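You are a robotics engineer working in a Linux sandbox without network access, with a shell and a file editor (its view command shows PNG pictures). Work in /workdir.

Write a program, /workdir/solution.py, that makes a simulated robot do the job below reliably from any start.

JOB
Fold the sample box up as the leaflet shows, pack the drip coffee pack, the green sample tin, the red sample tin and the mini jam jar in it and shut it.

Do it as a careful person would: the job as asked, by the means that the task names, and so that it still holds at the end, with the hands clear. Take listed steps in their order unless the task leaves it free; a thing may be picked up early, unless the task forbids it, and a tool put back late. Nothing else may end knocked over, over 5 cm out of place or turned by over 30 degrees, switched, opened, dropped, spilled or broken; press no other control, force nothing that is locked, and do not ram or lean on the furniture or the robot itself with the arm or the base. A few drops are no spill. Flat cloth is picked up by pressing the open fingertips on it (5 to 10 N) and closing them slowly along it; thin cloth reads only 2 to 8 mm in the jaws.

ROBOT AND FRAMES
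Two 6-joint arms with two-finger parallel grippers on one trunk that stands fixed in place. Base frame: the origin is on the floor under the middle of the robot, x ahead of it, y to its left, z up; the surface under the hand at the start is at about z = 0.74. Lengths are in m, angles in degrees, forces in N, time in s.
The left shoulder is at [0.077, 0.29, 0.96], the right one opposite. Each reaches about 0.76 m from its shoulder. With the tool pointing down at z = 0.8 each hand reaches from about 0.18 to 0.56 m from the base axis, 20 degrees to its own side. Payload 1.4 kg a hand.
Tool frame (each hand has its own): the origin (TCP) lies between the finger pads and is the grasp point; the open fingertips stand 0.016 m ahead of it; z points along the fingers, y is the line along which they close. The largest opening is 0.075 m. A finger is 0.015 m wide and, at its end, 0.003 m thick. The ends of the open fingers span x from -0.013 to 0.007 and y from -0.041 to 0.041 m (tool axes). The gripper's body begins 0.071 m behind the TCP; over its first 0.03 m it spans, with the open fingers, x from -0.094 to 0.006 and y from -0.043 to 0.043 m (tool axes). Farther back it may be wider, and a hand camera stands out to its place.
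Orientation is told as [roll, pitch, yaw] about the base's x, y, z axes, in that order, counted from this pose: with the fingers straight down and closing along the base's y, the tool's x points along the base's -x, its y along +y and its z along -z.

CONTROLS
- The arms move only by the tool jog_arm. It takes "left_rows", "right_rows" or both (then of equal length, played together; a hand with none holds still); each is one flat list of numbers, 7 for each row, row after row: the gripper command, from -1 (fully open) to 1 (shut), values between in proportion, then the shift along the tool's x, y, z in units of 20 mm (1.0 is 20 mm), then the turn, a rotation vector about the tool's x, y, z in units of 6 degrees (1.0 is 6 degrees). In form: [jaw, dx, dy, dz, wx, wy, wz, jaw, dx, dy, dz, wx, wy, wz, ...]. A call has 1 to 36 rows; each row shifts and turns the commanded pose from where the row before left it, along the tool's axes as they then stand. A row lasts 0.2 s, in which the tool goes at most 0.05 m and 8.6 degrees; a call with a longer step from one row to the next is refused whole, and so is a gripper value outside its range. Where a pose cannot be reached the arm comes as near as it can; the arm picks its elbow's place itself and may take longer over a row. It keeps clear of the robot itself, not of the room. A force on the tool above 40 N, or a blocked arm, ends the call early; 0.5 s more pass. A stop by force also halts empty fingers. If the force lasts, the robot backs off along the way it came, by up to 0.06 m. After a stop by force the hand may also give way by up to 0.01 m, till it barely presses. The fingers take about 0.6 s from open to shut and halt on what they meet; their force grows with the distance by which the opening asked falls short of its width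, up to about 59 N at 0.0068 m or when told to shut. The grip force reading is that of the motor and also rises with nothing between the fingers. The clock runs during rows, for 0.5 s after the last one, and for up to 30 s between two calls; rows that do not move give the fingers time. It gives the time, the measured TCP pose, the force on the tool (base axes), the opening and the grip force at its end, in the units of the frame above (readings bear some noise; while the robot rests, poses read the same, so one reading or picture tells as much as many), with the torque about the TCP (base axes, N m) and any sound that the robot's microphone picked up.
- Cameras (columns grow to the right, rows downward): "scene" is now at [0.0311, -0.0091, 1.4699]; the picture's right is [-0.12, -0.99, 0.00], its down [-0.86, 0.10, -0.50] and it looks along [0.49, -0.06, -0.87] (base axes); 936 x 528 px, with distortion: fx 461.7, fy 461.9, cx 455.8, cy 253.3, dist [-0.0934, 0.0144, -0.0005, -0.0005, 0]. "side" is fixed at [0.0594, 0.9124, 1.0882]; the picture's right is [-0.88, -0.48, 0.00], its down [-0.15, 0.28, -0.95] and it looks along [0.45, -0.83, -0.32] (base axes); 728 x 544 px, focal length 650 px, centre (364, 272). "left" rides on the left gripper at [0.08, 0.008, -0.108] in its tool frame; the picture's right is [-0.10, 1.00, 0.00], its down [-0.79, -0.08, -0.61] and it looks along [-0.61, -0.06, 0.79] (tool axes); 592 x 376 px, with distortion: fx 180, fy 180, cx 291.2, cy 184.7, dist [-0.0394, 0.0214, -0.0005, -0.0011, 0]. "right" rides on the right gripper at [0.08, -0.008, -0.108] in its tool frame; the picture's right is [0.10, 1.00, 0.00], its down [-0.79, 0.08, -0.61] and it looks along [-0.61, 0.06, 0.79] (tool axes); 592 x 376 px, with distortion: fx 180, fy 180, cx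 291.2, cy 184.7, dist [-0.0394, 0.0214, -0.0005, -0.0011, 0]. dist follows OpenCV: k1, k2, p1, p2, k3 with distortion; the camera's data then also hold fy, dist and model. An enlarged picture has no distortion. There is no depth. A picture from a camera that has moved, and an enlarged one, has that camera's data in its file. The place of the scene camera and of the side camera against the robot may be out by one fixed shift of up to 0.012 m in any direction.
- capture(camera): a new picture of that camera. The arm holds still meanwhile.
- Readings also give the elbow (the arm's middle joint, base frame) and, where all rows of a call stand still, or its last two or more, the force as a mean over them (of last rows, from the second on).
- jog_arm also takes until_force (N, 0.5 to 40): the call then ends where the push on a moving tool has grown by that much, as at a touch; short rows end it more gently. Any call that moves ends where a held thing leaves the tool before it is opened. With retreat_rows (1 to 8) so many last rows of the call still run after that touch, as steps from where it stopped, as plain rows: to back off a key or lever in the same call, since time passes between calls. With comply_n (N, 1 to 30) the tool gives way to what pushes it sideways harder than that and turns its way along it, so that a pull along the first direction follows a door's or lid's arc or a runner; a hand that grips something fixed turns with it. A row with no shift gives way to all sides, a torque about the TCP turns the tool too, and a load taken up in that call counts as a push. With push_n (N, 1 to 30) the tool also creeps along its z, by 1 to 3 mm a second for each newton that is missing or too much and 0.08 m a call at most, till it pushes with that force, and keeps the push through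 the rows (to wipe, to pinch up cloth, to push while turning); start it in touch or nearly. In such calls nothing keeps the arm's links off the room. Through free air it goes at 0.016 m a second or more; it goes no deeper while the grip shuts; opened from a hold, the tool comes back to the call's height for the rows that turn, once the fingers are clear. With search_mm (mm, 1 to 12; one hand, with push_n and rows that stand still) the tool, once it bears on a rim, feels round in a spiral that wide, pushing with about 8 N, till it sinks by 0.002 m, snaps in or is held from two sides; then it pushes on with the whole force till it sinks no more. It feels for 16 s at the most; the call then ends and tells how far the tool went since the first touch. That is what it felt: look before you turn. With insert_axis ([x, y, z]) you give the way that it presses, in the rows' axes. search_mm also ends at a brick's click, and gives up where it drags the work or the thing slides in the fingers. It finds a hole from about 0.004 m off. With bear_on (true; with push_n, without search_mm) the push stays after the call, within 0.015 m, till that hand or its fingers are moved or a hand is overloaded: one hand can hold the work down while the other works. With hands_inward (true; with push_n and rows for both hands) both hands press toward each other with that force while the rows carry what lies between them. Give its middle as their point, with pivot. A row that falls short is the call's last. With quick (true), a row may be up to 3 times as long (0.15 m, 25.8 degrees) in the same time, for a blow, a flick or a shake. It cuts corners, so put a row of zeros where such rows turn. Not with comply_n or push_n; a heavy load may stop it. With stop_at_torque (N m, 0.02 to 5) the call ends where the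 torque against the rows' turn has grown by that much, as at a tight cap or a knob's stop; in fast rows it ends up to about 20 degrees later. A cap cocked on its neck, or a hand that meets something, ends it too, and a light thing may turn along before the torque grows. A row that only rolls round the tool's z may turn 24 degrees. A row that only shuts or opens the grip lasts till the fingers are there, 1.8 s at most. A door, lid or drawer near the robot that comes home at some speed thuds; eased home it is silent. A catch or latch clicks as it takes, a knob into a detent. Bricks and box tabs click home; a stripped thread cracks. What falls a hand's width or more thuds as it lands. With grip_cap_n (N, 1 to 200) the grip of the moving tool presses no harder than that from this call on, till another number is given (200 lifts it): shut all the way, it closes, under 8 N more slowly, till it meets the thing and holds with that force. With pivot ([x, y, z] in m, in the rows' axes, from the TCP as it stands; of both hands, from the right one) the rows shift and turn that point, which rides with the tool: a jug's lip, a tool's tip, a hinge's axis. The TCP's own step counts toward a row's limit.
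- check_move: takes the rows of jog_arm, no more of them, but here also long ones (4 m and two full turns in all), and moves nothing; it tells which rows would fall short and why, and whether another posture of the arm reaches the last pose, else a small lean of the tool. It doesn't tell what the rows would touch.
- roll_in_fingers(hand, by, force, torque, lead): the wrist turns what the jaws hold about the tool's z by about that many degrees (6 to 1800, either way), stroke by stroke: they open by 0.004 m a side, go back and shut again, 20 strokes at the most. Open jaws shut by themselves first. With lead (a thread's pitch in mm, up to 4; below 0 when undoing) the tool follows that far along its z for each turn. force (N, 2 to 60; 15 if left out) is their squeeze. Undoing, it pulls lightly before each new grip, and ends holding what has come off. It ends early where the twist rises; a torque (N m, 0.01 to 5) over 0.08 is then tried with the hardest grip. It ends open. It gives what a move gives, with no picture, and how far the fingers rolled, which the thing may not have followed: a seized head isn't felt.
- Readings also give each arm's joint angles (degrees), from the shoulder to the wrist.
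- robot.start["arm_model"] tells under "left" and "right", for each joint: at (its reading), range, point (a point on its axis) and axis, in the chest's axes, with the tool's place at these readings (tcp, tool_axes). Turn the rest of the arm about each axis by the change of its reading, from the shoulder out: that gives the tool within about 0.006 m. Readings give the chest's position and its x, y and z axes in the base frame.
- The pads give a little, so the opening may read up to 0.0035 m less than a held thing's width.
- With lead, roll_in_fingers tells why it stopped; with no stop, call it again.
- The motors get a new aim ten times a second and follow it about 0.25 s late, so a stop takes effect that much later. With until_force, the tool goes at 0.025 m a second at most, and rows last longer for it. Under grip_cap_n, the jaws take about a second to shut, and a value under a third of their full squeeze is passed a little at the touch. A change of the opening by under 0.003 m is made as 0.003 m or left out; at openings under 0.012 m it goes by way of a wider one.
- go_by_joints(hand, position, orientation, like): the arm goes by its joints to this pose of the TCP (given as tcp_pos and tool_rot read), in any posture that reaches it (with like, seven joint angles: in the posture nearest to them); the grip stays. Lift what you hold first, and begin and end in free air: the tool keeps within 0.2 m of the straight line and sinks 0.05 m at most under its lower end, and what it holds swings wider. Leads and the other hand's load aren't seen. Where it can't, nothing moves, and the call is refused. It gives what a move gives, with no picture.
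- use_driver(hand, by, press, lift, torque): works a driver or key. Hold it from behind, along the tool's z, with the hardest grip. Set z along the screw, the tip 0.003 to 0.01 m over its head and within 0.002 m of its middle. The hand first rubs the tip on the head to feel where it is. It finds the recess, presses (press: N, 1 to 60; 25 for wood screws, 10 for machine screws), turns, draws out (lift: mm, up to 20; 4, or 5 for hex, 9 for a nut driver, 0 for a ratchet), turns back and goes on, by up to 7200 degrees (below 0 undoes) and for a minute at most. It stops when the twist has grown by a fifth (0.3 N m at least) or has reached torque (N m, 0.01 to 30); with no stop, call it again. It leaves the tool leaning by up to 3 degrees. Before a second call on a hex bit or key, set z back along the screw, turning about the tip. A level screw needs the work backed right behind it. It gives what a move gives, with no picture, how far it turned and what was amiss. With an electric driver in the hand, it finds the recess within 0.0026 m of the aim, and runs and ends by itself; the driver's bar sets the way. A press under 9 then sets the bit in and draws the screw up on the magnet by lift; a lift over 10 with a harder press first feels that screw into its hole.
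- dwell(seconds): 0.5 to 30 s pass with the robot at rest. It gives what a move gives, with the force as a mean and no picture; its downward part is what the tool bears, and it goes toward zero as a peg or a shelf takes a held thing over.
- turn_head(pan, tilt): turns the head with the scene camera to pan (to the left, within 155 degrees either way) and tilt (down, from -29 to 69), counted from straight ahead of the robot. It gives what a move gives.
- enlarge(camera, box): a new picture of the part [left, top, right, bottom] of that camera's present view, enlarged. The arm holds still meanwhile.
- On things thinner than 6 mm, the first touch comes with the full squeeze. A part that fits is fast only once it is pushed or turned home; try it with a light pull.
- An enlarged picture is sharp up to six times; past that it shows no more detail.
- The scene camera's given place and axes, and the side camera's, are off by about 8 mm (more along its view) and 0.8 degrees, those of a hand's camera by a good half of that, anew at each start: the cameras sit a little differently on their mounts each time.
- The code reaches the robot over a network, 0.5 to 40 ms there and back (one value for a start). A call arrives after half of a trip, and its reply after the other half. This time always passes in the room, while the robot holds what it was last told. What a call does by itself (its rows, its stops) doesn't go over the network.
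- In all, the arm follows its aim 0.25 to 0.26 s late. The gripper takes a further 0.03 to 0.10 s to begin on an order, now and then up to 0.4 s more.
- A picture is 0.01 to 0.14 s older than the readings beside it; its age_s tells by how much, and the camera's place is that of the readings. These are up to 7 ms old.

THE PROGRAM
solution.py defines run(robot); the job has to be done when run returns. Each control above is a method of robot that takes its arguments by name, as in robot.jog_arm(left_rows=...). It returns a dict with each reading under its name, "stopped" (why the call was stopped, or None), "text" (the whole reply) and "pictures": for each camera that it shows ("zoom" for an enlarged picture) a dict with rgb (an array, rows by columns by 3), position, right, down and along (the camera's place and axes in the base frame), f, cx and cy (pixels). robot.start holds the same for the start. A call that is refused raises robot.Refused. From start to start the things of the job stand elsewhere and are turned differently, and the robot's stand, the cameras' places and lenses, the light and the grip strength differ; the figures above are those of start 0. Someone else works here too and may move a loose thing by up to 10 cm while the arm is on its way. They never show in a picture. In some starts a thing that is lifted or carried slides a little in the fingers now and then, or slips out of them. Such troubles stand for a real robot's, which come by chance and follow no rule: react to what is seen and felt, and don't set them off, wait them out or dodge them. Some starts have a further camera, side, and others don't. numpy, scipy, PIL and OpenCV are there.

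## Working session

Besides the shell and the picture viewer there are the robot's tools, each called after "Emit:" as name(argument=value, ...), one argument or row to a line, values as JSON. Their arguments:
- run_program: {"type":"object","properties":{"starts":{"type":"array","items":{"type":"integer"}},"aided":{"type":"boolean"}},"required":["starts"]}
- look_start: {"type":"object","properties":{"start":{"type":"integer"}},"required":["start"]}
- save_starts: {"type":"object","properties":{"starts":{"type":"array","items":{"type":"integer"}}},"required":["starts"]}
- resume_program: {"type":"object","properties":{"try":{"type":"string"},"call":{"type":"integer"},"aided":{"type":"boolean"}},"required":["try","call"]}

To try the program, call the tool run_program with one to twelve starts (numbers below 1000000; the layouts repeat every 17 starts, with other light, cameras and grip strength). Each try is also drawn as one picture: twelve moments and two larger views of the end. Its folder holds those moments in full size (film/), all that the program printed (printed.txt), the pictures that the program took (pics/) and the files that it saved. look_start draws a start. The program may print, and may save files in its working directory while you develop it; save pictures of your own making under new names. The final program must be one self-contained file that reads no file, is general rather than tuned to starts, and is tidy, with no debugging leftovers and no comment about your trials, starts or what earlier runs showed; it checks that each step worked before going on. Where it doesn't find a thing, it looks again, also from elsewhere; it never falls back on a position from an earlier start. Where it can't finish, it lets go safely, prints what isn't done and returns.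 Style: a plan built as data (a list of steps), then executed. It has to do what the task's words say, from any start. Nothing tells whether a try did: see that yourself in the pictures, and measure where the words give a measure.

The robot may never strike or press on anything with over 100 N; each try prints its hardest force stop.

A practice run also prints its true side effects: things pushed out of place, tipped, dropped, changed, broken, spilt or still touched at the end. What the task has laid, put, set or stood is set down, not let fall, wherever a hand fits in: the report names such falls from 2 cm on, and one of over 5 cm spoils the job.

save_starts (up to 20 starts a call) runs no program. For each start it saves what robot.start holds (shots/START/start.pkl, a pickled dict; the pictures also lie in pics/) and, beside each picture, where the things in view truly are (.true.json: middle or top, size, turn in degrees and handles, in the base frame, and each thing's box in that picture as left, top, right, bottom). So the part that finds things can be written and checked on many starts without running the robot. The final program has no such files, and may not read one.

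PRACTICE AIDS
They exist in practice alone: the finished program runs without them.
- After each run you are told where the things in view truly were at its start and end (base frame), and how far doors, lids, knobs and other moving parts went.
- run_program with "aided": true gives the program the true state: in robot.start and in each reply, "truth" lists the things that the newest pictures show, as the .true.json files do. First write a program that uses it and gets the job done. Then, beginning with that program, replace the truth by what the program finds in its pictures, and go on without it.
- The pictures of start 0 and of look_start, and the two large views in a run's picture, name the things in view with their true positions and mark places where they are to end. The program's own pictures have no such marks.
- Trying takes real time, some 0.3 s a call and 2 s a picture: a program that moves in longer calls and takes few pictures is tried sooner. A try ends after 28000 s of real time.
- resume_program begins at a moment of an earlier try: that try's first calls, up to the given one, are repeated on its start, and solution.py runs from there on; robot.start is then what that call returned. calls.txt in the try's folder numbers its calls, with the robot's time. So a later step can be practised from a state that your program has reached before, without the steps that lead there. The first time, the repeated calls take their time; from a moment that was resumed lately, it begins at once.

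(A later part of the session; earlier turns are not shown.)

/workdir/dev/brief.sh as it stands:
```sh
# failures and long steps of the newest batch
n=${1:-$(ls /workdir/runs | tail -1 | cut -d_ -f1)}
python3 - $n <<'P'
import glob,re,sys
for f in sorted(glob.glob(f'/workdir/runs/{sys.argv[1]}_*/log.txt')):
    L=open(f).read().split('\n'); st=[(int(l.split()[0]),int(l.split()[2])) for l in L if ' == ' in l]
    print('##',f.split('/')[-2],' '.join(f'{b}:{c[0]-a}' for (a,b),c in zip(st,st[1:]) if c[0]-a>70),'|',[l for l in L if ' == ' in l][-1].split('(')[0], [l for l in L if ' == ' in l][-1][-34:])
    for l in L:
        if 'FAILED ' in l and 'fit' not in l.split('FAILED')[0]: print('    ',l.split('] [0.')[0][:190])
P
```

Emit:
run_program(
  starts=[63,64,65,66,67,68,69,71,72,73,74,104],
  aided=true,
)

```text
start 63: the program ran to its end; ended at 1047 s after 779 calls; force stops 3, the hardest at 40 N; side effects: none; picture: runs/157_start63/film.png
truly, at the start (base frame, m): sample box middle [0.353, 0.104, 0.741], turned 1.0 degrees; drip coffee pack middle [0.291, -0.306, 0.754], turned -16.0 degrees; sample box inside top [0.353, 0.105, 0.743], turned 1.0 degrees; sample tin middle [0.35, -0.15, 0.754], turned 6.0 degrees; sample tin middle [0.428, -0.322, 0.754], turned -27.0 degrees; mini jam jar middle [0.236, -0.138, 0.757], turned -81.0 degrees; sample box left front ear middle [0.244, -0.004, 0.741], turned to -0.0 degrees (shut 90.0, open 0.0); sample box front wall middle [0.356, -0.001, 0.741], turned to -0.0 degrees (shut 90.0, open 0.0); sample box left side middle [0.242, 0.101, 0.741], turned to 0.0 degrees (shut 90.0, open 0.0); sample box wall top middle [0.356, -0.029, 0.741], turned to -0.0 degrees (shut 90.0, open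 0.0); sample box inner wall middle [0.357, -0.057, 0.741], turned to -0.0 degrees (shut 90.0, open 0.0); sample box left back ear middle [0.24, 0.205, 0.741], turned to 0.0 degrees (shut 90.0, open 0.0); sample box right front ear middle [0.467, 0.001, 0.741], turned to -0.0 degrees (shut 90.0, open 0.0); sample box back wall middle [0.351, 0.208, 0.741], turned to -0.0 degrees (shut 90.0, open 0.0); sample box right side middle [0.465, 0.106, 0.741], turned to 0.0 degrees (shut 90.0, open 0.0); sample box right back ear middle [0.463, 0.21, 0.741], turned to 0.0 degrees (shut 90.0, open 0.0)
truly, at the end (base frame, m): sample box middle [0.373, 0.052, 0.741], turned -14.0 degrees; drip coffee pack middle [0.35, 0.093, 0.757], turned -14.0 degrees; sample box inside top [0.374, 0.054, 0.743], turned -14.0 degrees; sample tin middle [0.333, 0.035, 0.758], turned 51.0 degrees; sample tin middle [0.4, 0.021, 0.758], turned 19.0 degrees; mini jam jar middle [0.425, 0.083, 0.76], turned -35.0 degrees; sample box left back ear middle [0.335, 0.14, 0.767], turned to 91.2 degrees (shut 90.0, open 0.0); sample box back wall middle [0.393, 0.129, 0.767], turned to 88.5 degrees (shut 90.0, open 0.0); sample box left lid wing middle [0.294, 0.077, 0.77], turned to 87.9 degrees (shut 90.0, open 0.0); sample box left side middle [0.289, 0.074, 0.767], turned to 89.5 degrees (shut 90.0, open 0.0)
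truly, parts that move: sample box left front ear turns from 90 (shut) to 0 (open) degrees: -0 at the start, -3 to 130.9 on the way, 89.6 at the end; sample box front wall turns from 90 (shut) to 0 (open) degrees: -0 at the start, -0 to 91.6 on the way, 89.5 at the end; sample box left side turns from 90 (shut) to 0 (open) degrees: 0 at the start, 0 to 135.9 on the way, 89.5 at the end; sample box wall top turns from 90 (shut) to 0 (open) degrees: -0 at the start, -0.1 to 97.3 on the way, 80 at the end; sample box inner wall turns from 90 (shut) to 0 (open) degrees: -0 at the start, -0.4 to 110.9 on the way, 99.1 at the end; sample box left back ear turns from 90 (shut) to 0 (open) degrees: 0 at the start, -2.9 to 159.6 on the way, 91.2 at the end; sample box right front ear turns from 90 (shut) to 0 (open) degrees: -0 at the start, -0 to 128.6 on the way, 89.6 at the end; sample box back wall turns from 90 (shut) to 0 (open) degrees: -0 at the start, -1.8 to 90.6 on the way, 88.5 at the end

start 64: the program ran to its end; ended at 1076 s after 821 calls; force stops 1, the hardest at 40 N; side effects: none; picture: runs/157_start64/film.png
truly, at the start (base frame, m): sample box middle [0.504, 0.278, 0.741], turned 21.0 degrees; drip coffee pack middle [0.328, -0.077, 0.754], turned -89.0 degrees; sample box inside top [0.504, 0.28, 0.743], turned 21.0 degrees; sample tin middle [0.463, -0.03, 0.754], turned 137.0 degrees; sample tin middle [0.31, 0.029, 0.754], turned 178.0 degrees; mini jam jar middle [0.536, 0.051, 0.757], turned 80.0 degrees; sample box left side middle [0.4, 0.238, 0.741], turned to 0.0 degrees (shut 90.0, open 0.0); sample box left back ear middle [0.363, 0.335, 0.741], turned to 0.0 degrees (shut 90.0, open 0.0); sample box left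 front ear middle [0.438, 0.14, 0.741], turned to -0.0 degrees (shut 90.0, open 0.0); sample box left lid wing middle [0.335, 0.434, 0.741], turned to 0.0 degrees (shut 90.0, open 0.0); sample box back wall middle [0.467, 0.376, 0.741], turned to -0.0 degrees (shut 90.0, open 0.0); sample box front wall middle [0.542, 0.181, 0.741], turned to -0.0 degrees (shut 90.0, open 0.0); sample box wall top middle [0.552, 0.155, 0.741], turned to -0.0 degrees (shut 90.0, open 0.0); sample box lid middle [0.431, 0.468, 0.741], turned to 0.0 degrees (shut 90.0, open 0.0); sample box inner wall middle [0.562, 0.128, 0.741], turned to -0.0 degrees (shut 90.0, open 0.0); sample box right side middle [0.608, 0.319, 0.741], turned to 0.0 degrees (shut 90.0, open 0.0)
truly, at the end (base frame, m): sample box middle [0.388, 0.059, 0.741], turned -15.0 degrees; drip coffee pack middle [0.364, 0.097, 0.757], turned 164.0 degrees; sample box inside top [0.389, 0.061, 0.743], turned -15.0 degrees; sample tin middle [0.346, 0.041, 0.758], turned 137.0 degrees; sample tin middle [0.416, 0.028, 0.758], turned 163.0 degrees; mini jam jar middle [0.432, 0.077, 0.76], turned 124.0 degrees; sample box left back ear middle [0.352, 0.147, 0.767], turned to 92.4 degrees (shut 90.0, open 0.0); sample box back wall middle [0.41, 0.136, 0.767], turned to 88.3 degrees (shut 90.0, open 0.0); sample box left lid wing middle [0.31, 0.085, 0.769], turned to 89.7 degrees (shut 90.0, open 0.0); sample box left side middle [0.305, 0.082, 0.767], turned to 89.7 degrees (shut 90.0, open 0.0)
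truly, parts that move: sample box left side turns from 90 (shut) to 0 (open) degrees: 0 at the start, 0 to 136.4 on the way, 89.7 at the end; sample box left back ear turns from 90 (shut) to 0 (open) degrees: 0 at the start, -3.9 to 162.5 on the way, 92.4 at the end; sample box left front ear turns from 90 (shut) to 0 (open) degrees: -0 at the start, -3.9 to 130.3 on the way, 89.6 at the end; sample box left lid wing turns from 90 (shut) to 0 (open) degrees: 0 at the start, 0 to 150.9 on the way, 89.7 at the end; sample box back wall turns from 90 (shut) to 0 (open) degrees: -0 at the start, -1.2 to 90.7 on the way, 88.3 at the end; sample box front wall turns from 90 (shut) to 0 (open) degrees: -0 at the start, -0.1 to 92.4 on the way, 89.5 at the end; sample box wall top turns from 90 (shut) to 0 (open) degrees: -0 at the start, -0.2 to 97.7 on the way, 79.8 at the end; sample box lid turns from 90 (shut) to 0 (open) degrees: 0 at the start, -0.2 to 94.3 on the way, 94.3 at the end

start 65: the program ran to its end; ended at 1088 s after 816 calls; force stops 4, the hardest at 40 N; side effects: none; picture: runs/157_start65/film.png
truly, at the start (base frame, m): sample box middle [0.337, 0.298, 0.741], turned 21.0 degrees; drip coffee pack middle [0.379, -0.083, 0.754], turned 174.0 degrees; sample box inside top [0.337, 0.3, 0.743], turned 21.0 degrees; sample tin middle [0.479, -0.147, 0.754], turned 91.0 degrees; sample tin middle [0.542, 0.089, 0.754], turned -5.0 degrees; mini jam jar middle [0.287, 0.006, 0.757], turned -12.0 degrees; sample box left side middle [0.233, 0.259, 0.741], turned to 0.0 degrees (shut 90.0, open 0.0); sample box front wall middle [0.374, 0.2, 0.741], turned to -0.0 degrees (shut 90.0, open 0.0); sample box left front ear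 middle [0.27, 0.161, 0.741], turned to -0.0 degrees (shut 90.0, open 0.0); sample box wall top middle [0.384, 0.174, 0.741], turned to -0.0 degrees (shut 90.0, open 0.0); sample box back wall middle [0.301, 0.396, 0.741], turned to -0.0 degrees (shut 90.0, open 0.0); sample box left back ear middle [0.196, 0.356, 0.741], turned to 0.0 degrees (shut 90.0, open 0.0); sample box inner wall middle [0.394, 0.148, 0.741], turned to -0.0 degrees (shut 90.0, open 0.0); sample box right side middle [0.442, 0.337, 0.741], turned to 0.0 degrees (shut 90.0, open 0.0); sample box right front ear middle [0.479, 0.239, 0.741], turned to -0.0 degrees (shut 90.0, open 0.0); sample box right back ear middle [0.405, 0.434, 0.741], turned to 0.0 degrees (shut 90.0, open 0.0)
truly, at the end (base frame, m): sample box middle [0.383, 0.058, 0.741], turned -15.0 degrees; drip coffee pack middle [0.359, 0.096, 0.757], turned 165.0 degrees; sample box inside top [0.383, 0.06, 0.743], turned -15.0 degrees; sample tin middle [0.342, 0.042, 0.758], turned 91.0 degrees; sample tin middle [0.409, 0.025, 0.758], turned -98.0 degrees; mini jam jar middle [0.43, 0.084, 0.76], turned 33.0 degrees; sample box left back ear middle [0.345, 0.146, 0.767], turned to 90.4 degrees (shut 90.0, open 0.0); sample box back wall middle [0.403, 0.135, 0.767], turned to 88.2 degrees (shut 90.0, open 0.0); sample box left lid wing middle [0.305, 0.083, 0.769], turned to 90.7 degrees (shut 90.0, open 0.0); sample box left side middle [0.299, 0.08, 0.767], turned to 89.6 degrees (shut 90.0, open 0.0)
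truly, parts that move: sample box left side turns from 90 (shut) to 0 (open) degrees: 0 at the start, 0 to 135.8 on the way, 89.6 at the end; sample box front wall turns from 90 (shut) to 0 (open) degrees: -0 at the start, -0.1 to 90.8 on the way, 89.5 at the end; sample box left front ear turns from 90 (shut) to 0 (open) degrees: -0 at the start, -2.8 to 128.8 on the way, 89.6 at the end; sample box wall top turns from 90 (shut) to 0 (open) degrees: -0 at the start, -0.2 to 98.3 on the way, 80.3 at the end; sample box back wall turns from 90 (shut) to 0 (open) degrees: -0 at the start, -1.7 to 90.7 on the way, 88.2 at the end; sample box left back ear turns from 90 (shut) to 0 (open) degrees: 0 at the start, -2.7 to 160.1 on the way, 90.4 at the end; sample box inner wall turns from 90 (shut) to 0 (open) degrees: -0 at the start, -0.8 to 110.7 on the way, 98.9 at the end; sample box right side turns from 90 (shut) to 0 (open) degrees: 0 at the start, 0 to 135.6 on the way, 89.7 at the end

start 66: the program ran to its end; ended at 1355 s after 1047 calls; force stops 1, the hardest at 40 N; side effects: none; picture: runs/157_start66/film.png
truly, at the start (base frame, m): sample box middle [0.383, 0.217, 0.741], turned 26.0 degrees; drip coffee pack middle [0.446, -0.053, 0.754], turned 31.0 degrees; sample box inside top [0.383, 0.219, 0.743], turned 26.0 degrees; sample tin middle [0.546, 0.001, 0.754], turned 141.0 degrees; sample tin middle [0.648, -0.125, 0.754], turned 108.0 degrees; mini jam jar middle [0.359, -0.162, 0.757], turned -145.0 degrees; sample box left side middle [0.283, 0.168, 0.741], turned to 0.0 degrees (shut 90.0, open 0.0); sample box back wall middle [0.338, 0.311, 0.741], turned to -0.0 degrees (shut 90.0, open 0.0); sample box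 left back ear middle [0.238, 0.262, 0.741], turned to 0.0 degrees (shut 90.0, open 0.0); sample box front wall middle [0.429, 0.123, 0.741], turned to -0.0 degrees (shut 90.0, open 0.0); sample box left front ear middle [0.329, 0.074, 0.741], turned to -0.0 degrees (shut 90.0, open 0.0); sample box wall top middle [0.441, 0.098, 0.741], turned to -0.0 degrees (shut 90.0, open 0.0); sample box right side middle [0.484, 0.266, 0.741], turned to -0.0 degrees (shut 90.0, open 0.0); sample box right back ear middle [0.439, 0.359, 0.741], turned to 0.0 degrees (shut 90.0, open 0.0); sample box lid middle [0.295, 0.4, 0.741], turned to -0.0 degrees (shut 90.0, open 0.0); sample box inner wall middle [0.453, 0.073, 0.741], turned to -0.0 degrees (shut 90.0, open 0.0)
truly, at the end (base frame, m): sample box middle [0.383, 0.054, 0.741], turned -12.0 degrees; drip coffee pack middle [0.359, 0.092, 0.757], turned -12.0 degrees; sample box inside top [0.384, 0.056, 0.743], turned -12.0 degrees; sample tin middle [0.345, 0.043, 0.757], turned 142.0 degrees; sample tin middle [0.412, 0.022, 0.758], turned 112.0 degrees; mini jam jar middle [0.43, 0.082, 0.76], turned -95.0 degrees; sample box left back ear middle [0.341, 0.14, 0.767], turned to 89.8 degrees (shut 90.0, open 0.0); sample box back wall middle [0.399, 0.132, 0.767], turned to 88.8 degrees (shut 90.0, open 0.0); sample box left lid wing middle [0.304, 0.075, 0.769], turned to 90.3 degrees (shut 90.0, open 0.0); sample box left side middle [0.298, 0.072, 0.767], turned to 89.6 degrees (shut 90.0, open 0.0); sample box right back ear middle [0.456, 0.116, 0.767], turned to 91.6 degrees (shut 90.0, open 0.0)
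truly, parts that move: sample box left side turns from 90 (shut) to 0 (open) degrees: 0 at the start, 0 to 134.8 on the way, 89.6 at the end; sample box back wall turns from 90 (shut) to 0 (open) degrees: -0 at the start, -0.5 to 90.6 on the way, 88.8 at the end; sample box left back ear turns from 90 (shut) to 0 (open) degrees: 0 at the start, -1.2 to 158.5 on the way, 89.8 at the end; sample box front wall turns from 90 (shut) to 0 (open) degrees: -0 at the start, -1.6 to 92.3 on the way, 89.5 at the end; sample box left front ear turns from 90 (shut) to 0 (open) degrees: -0 at the start, -1.2 to 132.4 on the way, 89.6 at the end; sample box wall top turns from 90 (shut) to 0 (open) degrees: -0 at the start, -0.1 to 97.4 on the way, 80 at the end; sample box right side turns from 90 (shut) to 0 (open) degrees: -0 at the start, -0 to 132.6 on the way, 89.3 at the end; sample box right back ear turns from 90 (shut) to 0 (open) degrees: 0 at the start, 0 to 161.1 on the way, 91.6 at the end

start 67: the program ran to its end; ended at 1112 s after 827 calls; force stops 2, the hardest at 40 N; side effects: none; picture: runs/157_start67/film.png
truly, at the start (base frame, m): sample box middle [0.33, 0.201, 0.741], turned -4.0 degrees; drip coffee pack middle [0.34, -0.142, 0.754], turned -177.0 degrees; sample box inside top [0.33, 0.202, 0.743], turned -4.0 degrees; sample tin middle [0.522, -0.167, 0.754], turned -86.0 degrees; sample tin middle [0.384, -0.055, 0.754], turned 156.0 degrees; mini jam jar middle [0.549, 0.052, 0.757], turned 116.0 degrees; sample box front wall middle [0.323, 0.097, 0.741], turned to -0.0 degrees (shut 90.0, open 0.0); sample box left side middle [0.218, 0.208, 0.741], turned to 0.0 degrees (shut 90.0, open 0.0); sample box left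 front ear middle [0.211, 0.103, 0.741], turned to -0.0 degrees (shut 90.0, open 0.0); sample box wall top middle [0.321, 0.068, 0.741], turned to -0.0 degrees (shut 90.0, open 0.0); sample box inner wall middle [0.319, 0.04, 0.741], turned to -0.0 degrees (shut 90.0, open 0.0); sample box back wall middle [0.337, 0.305, 0.741], turned to -0.0 degrees (shut 90.0, open 0.0); sample box right side middle [0.441, 0.193, 0.741], turned to 0.0 degrees (shut 90.0, open 0.0); sample box left back ear middle [0.225, 0.311, 0.741], turned to 0.0 degrees (shut 90.0, open 0.0); sample box right front ear middle [0.434, 0.088, 0.741], turned to -0.0 degrees (shut 90.0, open 0.0); sample box right back ear middle [0.448, 0.297, 0.741], turned to 0.0 degrees (shut 90.0, open 0.0)
truly, at the end (base frame, m): sample box middle [0.369, 0.056, 0.741], turned -17.0 degrees; drip coffee pack middle [0.348, 0.096, 0.757], turned 163.0 degrees; sample box inside top [0.369, 0.057, 0.743], turned -17.0 degrees; sample tin middle [0.325, 0.04, 0.758], turned -57.0 degrees; sample tin middle [0.394, 0.02, 0.758], turned 170.0 degrees; mini jam jar middle [0.418, 0.077, 0.76], turned 145.0 degrees; sample box left back ear middle [0.334, 0.145, 0.767], turned to 90.7 degrees (shut 90.0, open 0.0); sample box back wall middle [0.392, 0.132, 0.767], turned to 87.9 degrees (shut 90.0, open 0.0); sample box left lid wing middle [0.291, 0.084, 0.77], turned to 89.4 degrees (shut 90.0, open 0.0); sample box left side middle [0.286, 0.081, 0.767], turned to 89.6 degrees (shut 90.0, open 0.0)
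truly, parts that move: sample box front wall turns from 90 (shut) to 0 (open) degrees: -0 at the start, -0 to 90.5 on the way, 89.5 at the end; sample box left side turns from 90 (shut) to 0 (open) degrees: 0 at the start, 0 to 135.4 on the way, 89.6 at the end; sample box left front ear turns from 90 (shut) to 0 (open) degrees: -0 at the start, -2 to 131.3 on the way, 89.6 at the end; sample box wall top turns from 90 (shut) to 0 (open) degrees: -0 at the start, -0.2 to 98.3 on the way, 80.3 at the end; sample box inner wall turns from 90 (shut) to 0 (open) degrees: -0 at the start, -1.4 to 110.7 on the way, 99.2 at the end; sample box back wall turns from 90 (shut) to 0 (open) degrees: -0 at the start, -1.7 to 90.6 on the way, 87.9 at the end; sample box right side turns from 90 (shut) to 0 (open) degrees: 0 at the start, 0 to 139 on the way, 89.6 at the end; sample box left back ear turns from 90 (shut) to 0 (open) degrees: 0 at the start, -2 to 158.8 on the way, 90.7 at the end

start 68: the program ran to its end; ended at 1176 s after 883 calls; force stops 1, the hardest at 40 N; side effects: none; picture: runs/157_start68/film.png
truly, at the start (base frame, m): sample box middle [0.388, 0.19, 0.741], turned 11.0 degrees; drip coffee pack middle [0.442, -0.24, 0.754], turned 178.0 degrees; sample box inside top [0.388, 0.192, 0.743], turned 11.0 degrees; sample tin middle [0.529, -0.028, 0.754], turned 130.0 degrees; sample tin middle [0.666, -0.145, 0.754], turned -112.0 degrees; mini jam jar middle [0.455, -0.121, 0.757], turned -110.0 degrees; sample box left side middle [0.279, 0.17, 0.741], turned to 0.0 degrees (shut 90.0, open 0.0); sample box left front ear middle [0.298, 0.067, 0.741], turned to -0.0 degrees (shut 90.0, open 0.0); sample box left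 back ear middle [0.26, 0.272, 0.741], turned to 0.0 degrees (shut 90.0, open 0.0); sample box front wall middle [0.408, 0.088, 0.741], turned to -0.0 degrees (shut 90.0, open 0.0); sample box back wall middle [0.369, 0.293, 0.741], turned to -0.0 degrees (shut 90.0, open 0.0); sample box wall top middle [0.413, 0.06, 0.741], turned to -0.0 degrees (shut 90.0, open 0.0); sample box inner wall middle [0.418, 0.033, 0.741], turned to 0.0 degrees (shut 90.0, open 0.0); sample box right side middle [0.498, 0.211, 0.741], turned to 0.0 degrees (shut 90.0, open 0.0); sample box left lid wing middle [0.251, 0.375, 0.741], turned to 0.0 degrees (shut 90.0, open 0.0); sample box right front ear middle [0.517, 0.108, 0.741], turned to -0.0 degrees (shut 90.0, open 0.0)
truly, at the end (base frame, m): sample box middle [0.38, 0.058, 0.741], turned -11.0 degrees; drip coffee pack middle [0.354, 0.096, 0.757], turned 168.0 degrees; sample box inside top [0.38, 0.06, 0.743], turned -11.0 degrees; sample tin middle [0.339, 0.037, 0.758], turned 133.0 degrees; sample tin middle [0.407, 0.024, 0.758], turned -58.0 degrees; mini jam jar middle [0.423, 0.079, 0.76], turned -61.0 degrees; sample box left back ear middle [0.337, 0.143, 0.767], turned to 90.8 degrees (shut 90.0, open 0.0); sample box back wall middle [0.396, 0.136, 0.767], turned to 87.6 degrees (shut 90.0, open 0.0); sample box left lid wing middle [0.3, 0.078, 0.772], turned to 88.1 degrees (shut 90.0, open 0.0); sample box left side middle [0.295, 0.075, 0.767], turned to 89.5 degrees (shut 90.0, open 0.0); sample box right back ear middle [0.452, 0.12, 0.767], turned to 90.9 degrees (shut 90.0, open 0.0)
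truly, parts that move: sample box left side turns from 90 (shut) to 0 (open) degrees: 0 at the start, 0 to 135.7 on the way, 89.5 at the end; sample box left front ear turns from 90 (shut) to 0 (open) degrees: -0 at the start, -2.5 to 131.1 on the way, 89.6 at the end; sample box left back ear turns from 90 (shut) to 0 (open) degrees: 0 at the start, -2.5 to 159 on the way, 90.8 at the end; sample box front wall turns from 90 (shut) to 0 (open) degrees: -0 at the start, -1.2 to 92 on the way, 89.5 at the end; sample box back wall turns from 90 (shut) to 0 (open) degrees: -0 at the start, -1.7 to 90.6 on the way, 87.6 at the end; sample box wall top turns from 90 (shut) to 0 (open) degrees: -0 at the start, -0.2 to 98 on the way, 80.5 at the end; sample box inner wall turns from 90 (shut) to 0 (open) degrees: 0 at the start, -1.1 to 110.7 on the way, 98.8 at the end; sample box right side turns from 90 (shut) to 0 (open) degrees: 0 at the start, 0 to 137.7 on the way, 89.6 at the end

start 69: the program ran to its end; ended at 1047 s after 796 calls; force stops 2, the hardest at 40 N; side effects: none; picture: runs/157_start69/film.png
truly, at the start (base frame, m): sample box middle [0.365, 0.077, 0.741], turned 9.0 degrees; drip coffee pack middle [0.269, -0.268, 0.754], turned -153.0 degrees; sample box inside top [0.365, 0.079, 0.743], turned 9.0 degrees; sample tin middle [0.543, -0.178, 0.754], turned -13.0 degrees; sample tin middle [0.379, -0.226, 0.754], turned 1.0 degrees; mini jam jar middle [0.284, -0.163, 0.757], turned 156.0 degrees; sample box left side middle [0.255, 0.06, 0.741], turned to 0.0 degrees (shut 90.0, open 0.0); sample box left front ear middle [0.271, -0.044, 0.741], turned to -0.0 degrees (shut 90.0, open 0.0); sample box front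 wall middle [0.381, -0.026, 0.741], turned to -0.0 degrees (shut 90.0, open 0.0); sample box left back ear middle [0.239, 0.163, 0.741], turned to 0.0 degrees (shut 90.0, open 0.0); sample box wall top middle [0.385, -0.054, 0.741], turned to -0.0 degrees (shut 90.0, open 0.0); sample box inner wall middle [0.389, -0.082, 0.741], turned to 0.0 degrees (shut 90.0, open 0.0); sample box back wall middle [0.349, 0.18, 0.741], turned to -0.0 degrees (shut 90.0, open 0.0); sample box right side middle [0.475, 0.094, 0.741], turned to 0.0 degrees (shut 90.0, open 0.0); sample box right front ear middle [0.491, -0.01, 0.741], turned to -0.0 degrees (shut 90.0, open 0.0); sample box left lid wing middle [0.234, 0.266, 0.741], turned to 0.0 degrees (shut 90.0, open 0.0)
truly, at the end (base frame, m): sample box middle [0.375, 0.012, 0.741], turned -6.0 degrees; drip coffee pack middle [0.344, 0.046, 0.757], turned 174.0 degrees; sample box inside top [0.375, 0.013, 0.743], turned -6.0 degrees; sample tin middle [0.336, -0.012, 0.758], turned 12.0 degrees; sample tin middle [0.406, -0.016, 0.758], turned 10.0 degrees; mini jam jar middle [0.416, 0.038, 0.76], turned -148.0 degrees; sample box left back ear middle [0.324, 0.091, 0.767], turned to 93.5 degrees (shut 90.0, open 0.0); sample box back wall middle [0.383, 0.091, 0.767], turned to 88.8 degrees (shut 90.0, open 0.0)
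truly, parts that move: sample box left side turns from 90 (shut) to 0 (open) degrees: 0 at the start, 0 to 134.9 on the way, 89.6 at the end; sample box left front ear turns from 90 (shut) to 0 (open) degrees: -0 at the start, -1.3 to 128.3 on the way, 89.6 at the end; sample box front wall turns from 90 (shut) to 0 (open) degrees: -0 at the start, -0.1 to 93.1 on the way, 89.5 at the end; sample box left back ear turns from 90 (shut) to 0 (open) degrees: 0 at the start, -1.3 to 161.7 on the way, 93.5 at the end; sample box wall top turns from 90 (shut) to 0 (open) degrees: -0 at the start, -0.2 to 98.1 on the way, 79.5 at the end; sample box inner wall turns from 90 (shut) to 0 (open) degrees: 0 at the start, -1 to 110.5 on the way, 99.7 at the end; sample box back wall turns from 90 (shut) to 0 (open) degrees: -0 at the start, -0.6 to 90.6 on the way, 88.8 at the end; sample box right side turns from 90 (shut) to 0 (open) degrees: 0 at the start, 0 to 135.9 on the way, 88.7 at the end

start 71: the program ran to its end; ended at 1113 s after 835 calls; force stops 2, the hardest at 40 N; side effects: none; picture: runs/157_start71/film.png
truly, at the start (base frame, m): sample box middle [0.406, 0.128, 0.741], turned 39.0 degrees; drip coffee pack middle [0.535, -0.156, 0.754], turned 20.0 degrees; sample box inside top [0.405, 0.13, 0.743], turned 39.0 degrees; sample tin middle [0.346, -0.12, 0.754], turned -13.0 degrees; sample tin middle [0.267, -0.307, 0.754], turned 89.0 degrees; mini jam jar middle [0.428, -0.258, 0.757], turned -130.0 degrees; sample box left side middle [0.319, 0.059, 0.741], turned to 0.0 degrees (shut 90.0, open 0.0); sample box left back ear middle [0.254, 0.14, 0.741], turned to 0.0 degrees (shut 90.0, open 0.0); sample box left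 front ear middle [0.385, -0.023, 0.741], turned to -0.0 degrees (shut 90.0, open 0.0); sample box back wall middle [0.341, 0.21, 0.741], turned to -0.0 degrees (shut 90.0, open 0.0); sample box front wall middle [0.471, 0.047, 0.741], turned to -0.0 degrees (shut 90.0, open 0.0); sample box wall top middle [0.489, 0.025, 0.741], turned to -0.0 degrees (shut 90.0, open 0.0); sample box left lid wing middle [0.198, 0.226, 0.741], turned to 0.0 degrees (shut 90.0, open 0.0); sample box inner wall middle [0.507, 0.003, 0.741], turned to 0.0 degrees (shut 90.0, open 0.0); sample box right side middle [0.493, 0.198, 0.741], turned to 0.0 degrees (shut 90.0, open 0.0); sample box lid middle [0.279, 0.287, 0.741], turned to 0.0 degrees (shut 90.0, open 0.0)
truly, at the end (base frame, m): sample box middle [0.375, 0.049, 0.741], turned -16.0 degrees; drip coffee pack middle [0.355, 0.09, 0.757], turned -16.0 degrees; sample box inside top [0.375, 0.051, 0.743], turned -16.0 degrees; sample tin middle [0.337, 0.036, 0.758], turned 30.0 degrees; sample tin middle [0.399, 0.015, 0.758], turned 102.0 degrees; mini jam jar middle [0.427, 0.079, 0.76], turned -86.0 degrees; sample box left back ear middle [0.34, 0.138, 0.767], turned to 90.5 degrees (shut 90.0, open 0.0); sample box back wall middle [0.397, 0.126, 0.767], turned to 88.2 degrees (shut 90.0, open 0.0); sample box left lid wing middle [0.297, 0.077, 0.769], turned to 88.7 degrees (shut 90.0, open 0.0); sample box left side middle [0.292, 0.074, 0.767], turned to 89.7 degrees (shut 90.0, open 0.0)
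truly, parts that move: sample box left side turns from 90 (shut) to 0 (open) degrees: 0 at the start, 0 to 135.3 on the way, 89.7 at the end; sample box left back ear turns from 90 (shut) to 0 (open) degrees: 0 at the start, -1.9 to 158.8 on the way, 90.5 at the end; sample box left front ear turns from 90 (shut) to 0 (open) degrees: -0 at the start, -1.9 to 131 on the way, 89.6 at the end; sample box back wall turns from 90 (shut) to 0 (open) degrees: -0 at the start, -1.9 to 90.6 on the way, 88.2 at the end; sample box front wall turns from 90 (shut) to 0 (open) degrees: -0 at the start, -1.4 to 91.7 on the way, 89.5 at the end; sample box wall top turns from 90 (shut) to 0 (open) degrees: -0 at the start, -0.1 to 95.3 on the way, 81.6 at the end; sample box left lid wing turns from 90 (shut) to 0 (open) degrees: 0 at the start, 0 to 150.1 on the way, 88.7 at the end; sample box inner wall turns from 90 (shut) to 0 (open) degrees: 0 at the start, -2.6 to 110.6 on the way, 98.2 at the end

start 72: the program ran to its end; ended at 1145 s after 867 calls; force stops 5, the hardest at 40 N; side effects: none; picture: runs/157_start72/film.png
truly, at the start (base frame, m): sample box middle [0.436, 0.275, 0.741], turned -3.0 degrees; drip coffee pack middle [0.329, -0.187, 0.754], turned -93.0 degrees; sample box inside top [0.436, 0.277, 0.743], turned -3.0 degrees; sample tin middle [0.542, -0.016, 0.754], turned 124.0 degrees; sample tin middle [0.418, -0.19, 0.754], turned 106.0 degrees; mini jam jar middle [0.386, -0.043, 0.757], turned 43.0 degrees; sample box left front ear middle [0.32, 0.176, 0.741], turned to -0.0 degrees (shut 90.0, open 0.0); sample box inner wall middle [0.428, 0.115, 0.741], turned to 0.0 degrees (shut 90.0, open 0.0); sample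 box wall top middle [0.43, 0.143, 0.741], turned to -0.0 degrees (shut 90.0, open 0.0); sample box front wall middle [0.431, 0.171, 0.741], turned to -0.0 degrees (shut 90.0, open 0.0); sample box left side middle [0.325, 0.281, 0.741], turned to 0.0 degrees (shut 90.0, open 0.0); sample box right front ear middle [0.542, 0.165, 0.741], turned to -0.0 degrees (shut 90.0, open 0.0); sample box left back ear middle [0.33, 0.385, 0.741], turned to 0.0 degrees (shut 90.0, open 0.0); sample box right side middle [0.548, 0.27, 0.741], turned to 0.0 degrees (shut 90.0, open 0.0); sample box back wall middle [0.441, 0.38, 0.741], turned to -0.0 degrees (shut 90.0, open 0.0); sample box right back ear middle [0.553, 0.374, 0.741], turned to 0.0 degrees (shut 90.0, open 0.0)
truly, at the end (base frame, m): sample box middle [0.382, 0.065, 0.741], turned -14.0 degrees; drip coffee pack middle [0.357, 0.105, 0.757], turned 165.0 degrees; sample box inside top [0.382, 0.067, 0.743], turned -14.0 degrees; sample tin middle [0.341, 0.052, 0.758], turned 140.0 degrees; sample tin middle [0.407, 0.031, 0.758], turned 107.0 degrees; mini jam jar middle [0.429, 0.09, 0.76], turned 74.0 degrees; sample box left back ear middle [0.343, 0.153, 0.767], turned to 90.7 degrees (shut 90.0, open 0.0); sample box back wall middle [0.401, 0.142, 0.767], turned to 89.3 degrees (shut 90.0, open 0.0); sample box left lid wing middle [0.303, 0.089, 0.769], turned to 89.1 degrees (shut 90.0, open 0.0); sample box left side middle [0.298, 0.086, 0.767], turned to 89.6 degrees (shut 90.0, open 0.0)
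truly, parts that move: sample box left front ear turns from 90 (shut) to 0 (open) degrees: -0 at the start, -0.8 to 127.6 on the way, 89.6 at the end; sample box inner wall turns from 90 (shut) to 0 (open) degrees: 0 at the start, -0.1 to 110.4 on the way, 98.9 at the end; sample box wall top turns from 90 (shut) to 0 (open) degrees: -0 at the start, -0.2 to 97.8 on the way, 80.2 at the end; sample box front wall turns from 90 (shut) to 0 (open) degrees: -0 at the start, -0 to 92.2 on the way, 89.5 at the end; sample box left side turns from 90 (shut) to 0 (open) degrees: 0 at the start, 0 to 134.6 on the way, 89.6 at the end; sample box right front ear turns from 90 (shut) to 0 (open) degrees: -0 at the start, -2.9 to 124.6 on the way, 89.6 at the end; sample box left back ear turns from 90 (shut) to 0 (open) degrees: 0 at the start, -0.8 to 162.1 on the way, 90.7 at the end; sample box right side turns from 90 (shut) to 0 (open) degrees: 0 at the start, 0 to 135.9 on the way, 89.5 at the end

start 73: the program ran to its end; ended at 1305 s after 1034 calls; force stops 8, the hardest at 40 N; side effects: none; picture: runs/157_start73/film.png
truly, at the start (base frame, m): sample box middle [0.428, 0.017, 0.741], turned -19.0 degrees; drip coffee pack middle [0.536, -0.227, 0.754], turned -85.0 degrees; sample box inside top [0.428, 0.018, 0.743], turned -19.0 degrees; sample tin middle [0.306, -0.239, 0.754], turned 66.0 degrees; sample tin middle [0.651, -0.175, 0.754], turned -82.0 degrees; mini jam jar middle [0.404, -0.294, 0.757], turned -66.0 degrees; sample box left side middle [0.323, 0.053, 0.741], turned to 0.0 degrees (shut 90.0, open 0.0); sample box left front ear middle [0.288, -0.046, 0.741], turned to -0.0 degrees (shut 90.0, open 0.0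); sample box inner wall middle [0.375, -0.135, 0.741], turned to -0.0 degrees (shut 90.0, open 0.0); sample box left back ear middle [0.357, 0.151, 0.741], turned to 0.0 degrees (shut 90.0, open 0.0); sample box wall top middle [0.384, -0.109, 0.741], turned to -0.0 degrees (shut 90.0, open 0.0); sample box front wall middle [0.393, -0.082, 0.741], turned to -0.0 degrees (shut 90.0, open 0.0); sample box back wall middle [0.462, 0.115, 0.741], turned to -0.0 degrees (shut 90.0, open 0.0); sample box right front ear middle [0.498, -0.119, 0.741], turned to -0.0 degrees (shut 90.0, open 0.0); sample box left lid wing middle [0.401, 0.245, 0.741], turned to 0.0 degrees (shut 90.0, open 0.0); sample box right side middle [0.533, -0.02, 0.741], turned to 0.0 degrees (shut 90.0, open 0.0)
truly, at the end (base frame, m): sample box middle [0.386, 0.059, 0.741], turned -15.0 degrees; drip coffee pack middle [0.363, 0.098, 0.757], turned 165.0 degrees; sample box inside top [0.386, 0.061, 0.743], turned -15.0 degrees; sample tin middle [0.344, 0.042, 0.758], turned 65.0 degrees; sample tin middle [0.412, 0.025, 0.758], turned -67.0 degrees; mini jam jar middle [0.435, 0.089, 0.76], turned -21.0 degrees; sample box left back ear middle [0.348, 0.146, 0.767], turned to 92.6 degrees (shut 90.0, open 0.0); sample box back wall middle [0.406, 0.136, 0.767], turned to 89.2 degrees (shut 90.0, open 0.0); sample box left lid wing middle [0.307, 0.083, 0.77], turned to 88.2 degrees (shut 90.0, open 0.0); sample box left side middle [0.302, 0.081, 0.767], turned to 89.6 degrees (shut 90.0, open 0.0)
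truly, parts that move: sample box left side turns from 90 (shut) to 0 (open) degrees: 0 at the start, 0 to 135.2 on the way, 89.6 at the end; sample box left front ear turns from 90 (shut) to 0 (open) degrees: -0 at the start, -1.8 to 130.1 on the way, 89.6 at the end; sample box inner wall turns from 90 (shut) to 0 (open) degrees: -0 at the start, -0.7 to 111 on the way, 96.8 at the end; sample box left back ear turns from 90 (shut) to 0 (open) degrees: 0 at the start, -1.8 to 163.3 on the way, 92.6 at the end; sample box wall top turns from 90 (shut) to 0 (open) degrees: -0 at the start, -0.1 to 97.3 on the way, 82.4 at the end; sample box front wall turns from 90 (shut) to 0 (open) degrees: -0 at the start, -0.6 to 92 on the way, 89.5 at the end; sample box back wall turns from 90 (shut) to 0 (open) degrees: -0 at the start, -1.5 to 90.6 on the way, 89.2 at the end; sample box right front ear turns from 90 (shut) to 0 (open) degrees: -0 at the start, -0 to 133.1 on the way, 89.6 at the end

start 74: the program ran to its end; ended at 1558 s after 1418 calls; force stops 0; side effects: none; picture: runs/157_start74/film.png
truly, at the start (base frame, m): sample box middle [0.422, 0.237, 0.741], turned 14.0 degrees; drip coffee pack middle [0.328, -0.214, 0.754], turned -99.0 degrees; sample box inside top [0.422, 0.238, 0.743], turned 14.0 degrees; sample tin middle [0.421, -0.146, 0.754], turned 11.0 degrees; sample tin middle [0.265, -0.031, 0.754], turned 13.0 degrees; mini jam jar middle [0.555, 0.018, 0.757], turned 12.0 degrees; sample box left side middle [0.314, 0.21, 0.741], turned to 0.0 degrees (shut 90.0, open 0.0); sample box left front ear middle [0.339, 0.108, 0.741], turned to -0.0 degrees (shut 90.0, open 0.0); sample box front wall middle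 [0.447, 0.135, 0.741], turned to -0.0 degrees (shut 90.0, open 0.0); sample box left back ear middle [0.29, 0.311, 0.741], turned to 0.0 degrees (shut 90.0, open 0.0); sample box wall top middle [0.453, 0.108, 0.741], turned to -0.0 degrees (shut 90.0, open 0.0); sample box inner wall middle [0.46, 0.081, 0.741], turned to -0.0 degrees (shut 90.0, open 0.0); sample box back wall middle [0.398, 0.338, 0.741], turned to -0.0 degrees (shut 90.0, open 0.0); sample box right side middle [0.531, 0.263, 0.741], turned to 0.0 degrees (shut 90.0, open 0.0); sample box right front ear middle [0.555, 0.161, 0.741], turned to -0.0 degrees (shut 90.0, open 0.0); sample box left lid wing middle [0.275, 0.414, 0.741], turned to 0.0 degrees (shut 90.0, open 0.0)
truly, at the end (base frame, m): sample box middle [0.416, 0.158, 0.742], turned -1.0 degrees; drip coffee pack middle [0.371, -0.268, 0.754], turned -180.0 degrees; sample box inside top [0.416, 0.159, 0.743], turned -1.0 degrees; sample tin middle [0.552, -0.256, 0.755], turned 11.0 degrees; sample tin middle [0.471, -0.257, 0.755], turned 13.0 degrees; mini jam jar middle [0.508, -0.33, 0.757], turned 10.0 degrees; sample box left lid wing middle [0.319, 0.366, 0.742], turned to 0.1 degrees (shut 90.0, open 0.0); sample box lid flap middle [0.422, 0.455, 0.741], turned to 0.0 degrees (shut 90.0, open 0.0); sample box inner wall middle [0.413, 0.057, 0.812], turned to 0.6 degrees (shut 90.0, open 0.0); sample box lid middle [0.42, 0.361, 0.742], turned to -0.0 degrees (shut 90.0, open 0.0); sample box wall top middle [0.413, 0.05, 0.785], turned to 49.9 degrees (shut 90.0, open 0.0); sample box left front ear middle [0.342, 0.082, 0.777], turned to 86.2 degrees (shut 90.0, open 0.0); sample box left back ear middle [0.345,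 0.234, 0.776], turned to 92.5 degrees (shut 90.0, open 0.0); sample box front wall middle [0.414, 0.064, 0.762], turned to 53.9 degrees (shut 90.0, open 0.0); sample box back wall middle [0.418, 0.262, 0.742], turned to 0.0 degrees (shut 90.0, open 0.0); sample box right front ear middle [0.48, 0.073, 0.774], turned to 76.0 degrees (shut 90.0, open 0.0)
truly, parts that move: sample box left side turns from 90 (shut) to 0 (open) degrees: 0 at the start, 0 to 135.4 on the way, 63.7 at the end; sample box left front ear turns from 90 (shut) to 0 (open) degrees: -0 at the start, -10.6 to 144.7 on the way, 86.2 at the end; sample box front wall turns from 90 (shut) to 0 (open) degrees: -0 at the start, -1 to 94.9 on the way, 53.9 at the end; sample box left back ear turns from 90 (shut) to 0 (open) degrees: 0 at the start, -2.1 to 160 on the way, 92.5 at the end; sample box wall top turns from 90 (shut) to 0 (open) degrees: -0 at the start, -0.1 to 86.6 on the way, 49.9 at the end; sample box inner wall turns from 90 (shut) to 0 (open) degrees: -0 at the start, -1.5 to 13.9 on the way, 0.6 at the end; sample box back wall turns from 90 (shut) to 0 (open) degrees: -0 at the start, -0.2 to 0.1 on the way, 0 at the end; sample box right side turns from 90 (shut) to 0 (open) degrees: 0 at the start, 0 to 126.5 on the way, 73.5 at the end

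start 104: the program ran to its end; ended at 893 s after 698 calls; force stops 3, the hardest at 40 N; side effects: none; picture: runs/157_start104/film.png
truly, at the start (base frame, m): sample box middle [0.479, 0.123, 0.741], turned -27.0 degrees; drip coffee pack middle [0.489, -0.297, 0.754], turned 61.0 degrees; sample box inside top [0.48, 0.124, 0.743], turned -27.0 degrees; sample tin middle [0.624, -0.115, 0.754], turned -159.0 degrees; sample tin middle [0.361, -0.121, 0.754], turned 11.0 degrees; mini jam jar middle [0.397, -0.198, 0.757], turned 133.0 degrees; sample box left front ear middle [0.332, 0.081, 0.741], turned to -0.0 degrees (shut 90.0, open 0.0); sample box left side middle [0.38, 0.174, 0.741], turned to 0.0 degrees (shut 90.0, open 0.0); sample box front wall middle [0.431, 0.03, 0.741], turned to -0.0 degrees (shut 90.0, open 0.0); sample box wall top middle [0.418, 0.005, 0.741], turned to -0.0 degrees (shut 90.0, open 0.0); sample box inner wall middle [0.405, -0.02, 0.741], turned to -0.0 degrees (shut 90.0, open 0.0); sample box left back ear middle [0.428, 0.266, 0.741], turned to 0.0 degrees (shut 90.0, open 0.0); sample box right front ear middle [0.53, -0.022, 0.741], turned to -0.0 degrees (shut 90.0, open 0.0); sample box back wall middle [0.527, 0.215, 0.741], turned to -0.0 degrees (shut 90.0, open 0.0); sample box right side middle [0.579, 0.071, 0.741], turned to 0.0 degrees (shut 90.0, open 0.0); sample box left lid wing middle [0.485, 0.352, 0.741], turned to 0.0 degrees (shut 90.0, open 0.0)
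truly, at the end (base frame, m): sample box middle [0.351, 0.069, 0.742], turned -4.0 degrees; drip coffee pack middle [0.489, -0.297, 0.754], turned 61.0 degrees; sample box inside top [0.351, 0.07, 0.743], turned -4.0 degrees; sample tin middle [0.54, -0.383, 0.755], turned -160.0 degrees; sample tin middle [0.336, -0.271, 0.755], turned 11.0 degrees; mini jam jar middle [0.4, -0.222, 0.757], turned 133.0 degrees; sample box wall top middle [0.346, -0.007, 0.792], turned to 78.4 degrees (shut 90.0, open 0.0); sample box left front ear middle [0.288, -0.003, 0.767], turned to 89.6 degrees (shut 90.0, open 0.0); sample box front wall middle [0.346, -0.011, 0.767], turned to 89.6 degrees (shut 90.0, open 0.0); sample box inner wall middle [0.346, -0.003, 0.768], turned to 100.6 degrees (shut 90.0, open 0.0); sample box lid flap middle [0.37, 0.354, 0.76], turned to 63.6 degrees (shut 90.0, open 0.0); sample box right front ear middle [0.403, -0.011, 0.767], turned to 89.6 degrees (shut 90.0, open 0.0); sample box left lid wing middle [0.264, 0.281, 0.742], turned to 0.1 degrees (shut 90.0, open 0.0); sample box left side middle [0.264, 0.074, 0.767], turned to 88.7 degrees (shut 90.0, open 0.0); sample box lid middle [0.364, 0.271, 0.741], turned to 0.0 degrees (shut 90.0, open 0.0); sample box right side middle [0.437, 0.063, 0.767], turned to 89.6 degrees (shut 90.0, open 0.0)
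truly, parts that move: sample box left front ear turns from 90 (shut) to 0 (open) degrees: -0 at the start, -0.1 to 129.5 on the way, 89.6 at the end; sample box left side turns from 90 (shut) to 0 (open) degrees: 0 at the start, 0 to 134.1 on the way, 88.7 at the end; sample box front wall turns from 90 (shut) to 0 (open) degrees: -0 at the start, -0.1 to 91.4 on the way, 89.6 at the end; sample box wall top turns from 90 (shut) to 0 (open) degrees: -0 at the start, -0.1 to 97.9 on the way, 78.4 at the end; sample box inner wall turns from 90 (shut) to 0 (open) degrees: -0 at the start, -0.5 to 111.1 on the way, 100.6 at the end; sample box left back ear turns from 90 (shut) to 0 (open) degrees: 0 at the start, 0 to 160.7 on the way, 92.8 at the end; sample box right front ear turns from 90 (shut) to 0 (open) degrees: -0 at the start, -0.6 to 134.6 on the way, 89.6 at the end; sample box back wall turns from 90 (shut) to 0 (open) degrees: -0 at the start, -1.6 to 1.4 on the way, -0 at the end
```

```bash
cd /workdir; sh dev/brief.sh 157
```

```text
## 157_start104 6:208 12:143 17:73 | 870 == 17 fold the right wing up  Be=95 F=90 T=78 I=101 Fl=64 RW=34]
     834 FAILED Trouble('the box is lost from sight') [('fold', 1472), ('bring_back', 1216), ('move_box', 1207), ('steer_box', 1189), ('watch', 1037)
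     866 FAILED Trouble('the box is lost from sight') [('fold', 1472), ('bring_back', 1216), ('move_box', 1207), ('steer_box', 1189), ('watch', 1037)
     893 FAILED Trouble('the box is lost from sight') [('fold', 1472), ('bring_back', 1216), ('move_box', 1207), ('steer_box', 1189), ('watch', 1037)
## 157_start63 12:141 17:137 18:81 23:109 | 1047 == 24 end  =99 B=88 Lid=93 Fl=86 LW=88 RW=88]
## 157_start64 4:97 12:117 17:112 18:97 23:109 | 1076 == 24 end  =99 B=88 Lid=94 Fl=86 LW=90 RW=88]
## 157_start65 4:113 12:140 17:140 18:74 23:108 | 1088 == 24 end  =99 B=88 Lid=94 Fl=85 LW=91 RW=89]
## 157_start66 4:95 6:137 12:140 16:80 17:166 18:200 23:105 | 1355 == 24 end  =99 B=89 Lid=94 Fl=86 LW=90 RW=88]
## 157_start67 4:93 6:86 9:78 12:127 17:101 18:99 23:107 | 1112 == 24 end  =99 B=88 Lid=94 Fl=86 LW=89 RW=89]
## 157_start68 4:96 6:85 12:115 17:229 23:107 | 1176 == 24 end  =99 B=88 Lid=92 Fl=87 LW=88 RW=89]
## 157_start69 4:84 8:72 12:149 18:102 23:102 | 1047 == 24 end  100 B=89 Lid=93 Fl=87 LW=88 RW=90]
## 157_start71 8:81 12:140 16:74 17:95 18:117 23:104 | 1113 == 24 end  =98 B=88 Lid=94 Fl=85 LW=89 RW=88]
## 157_start72 4:91 6:74 12:181 17:177 23:108 | 1144 == 24 end  =99 B=89 Lid=93 Fl=87 LW=89 RW=88]
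## 157_start73 6:140 12:184 17:313 23:105 | 1305 == 24 end  =97 B=89 Lid=93 Fl=87 LW=88 RW=88]
## 157_start74 4:99 6:152 8:76 10:89 11:101 12:395 12:487 | 1535 == 12 close the front wall  86 RFe=76 LBe=92 RBe=95 F=54 T=50]
     1041 FAILED Trouble('the box is lost from sight') [('close_front_wall', 1748), ('hold_base', 1495), ('hold_down', 1485), ('bring_back', 1216), ('move_box', 1207), ('steer_box', 1189), ('watc
     1527 FAILED Trouble('the box is lost from sight') [('close_front_wall', 1748), ('hold_base', 1495), ('hold_down', 1485), ('bring_back', 1216), ('move_box', 1207), ('steer_box', 1189), ('watc
     1558 FAILED Trouble('the box is lost from sight') [('close_front_wall', 1748), ('hold_base', 1495), ('hold_down', 1485), ('bring_back', 1216), ('move_box', 1207), ('steer_box', 1189), ('watc
```

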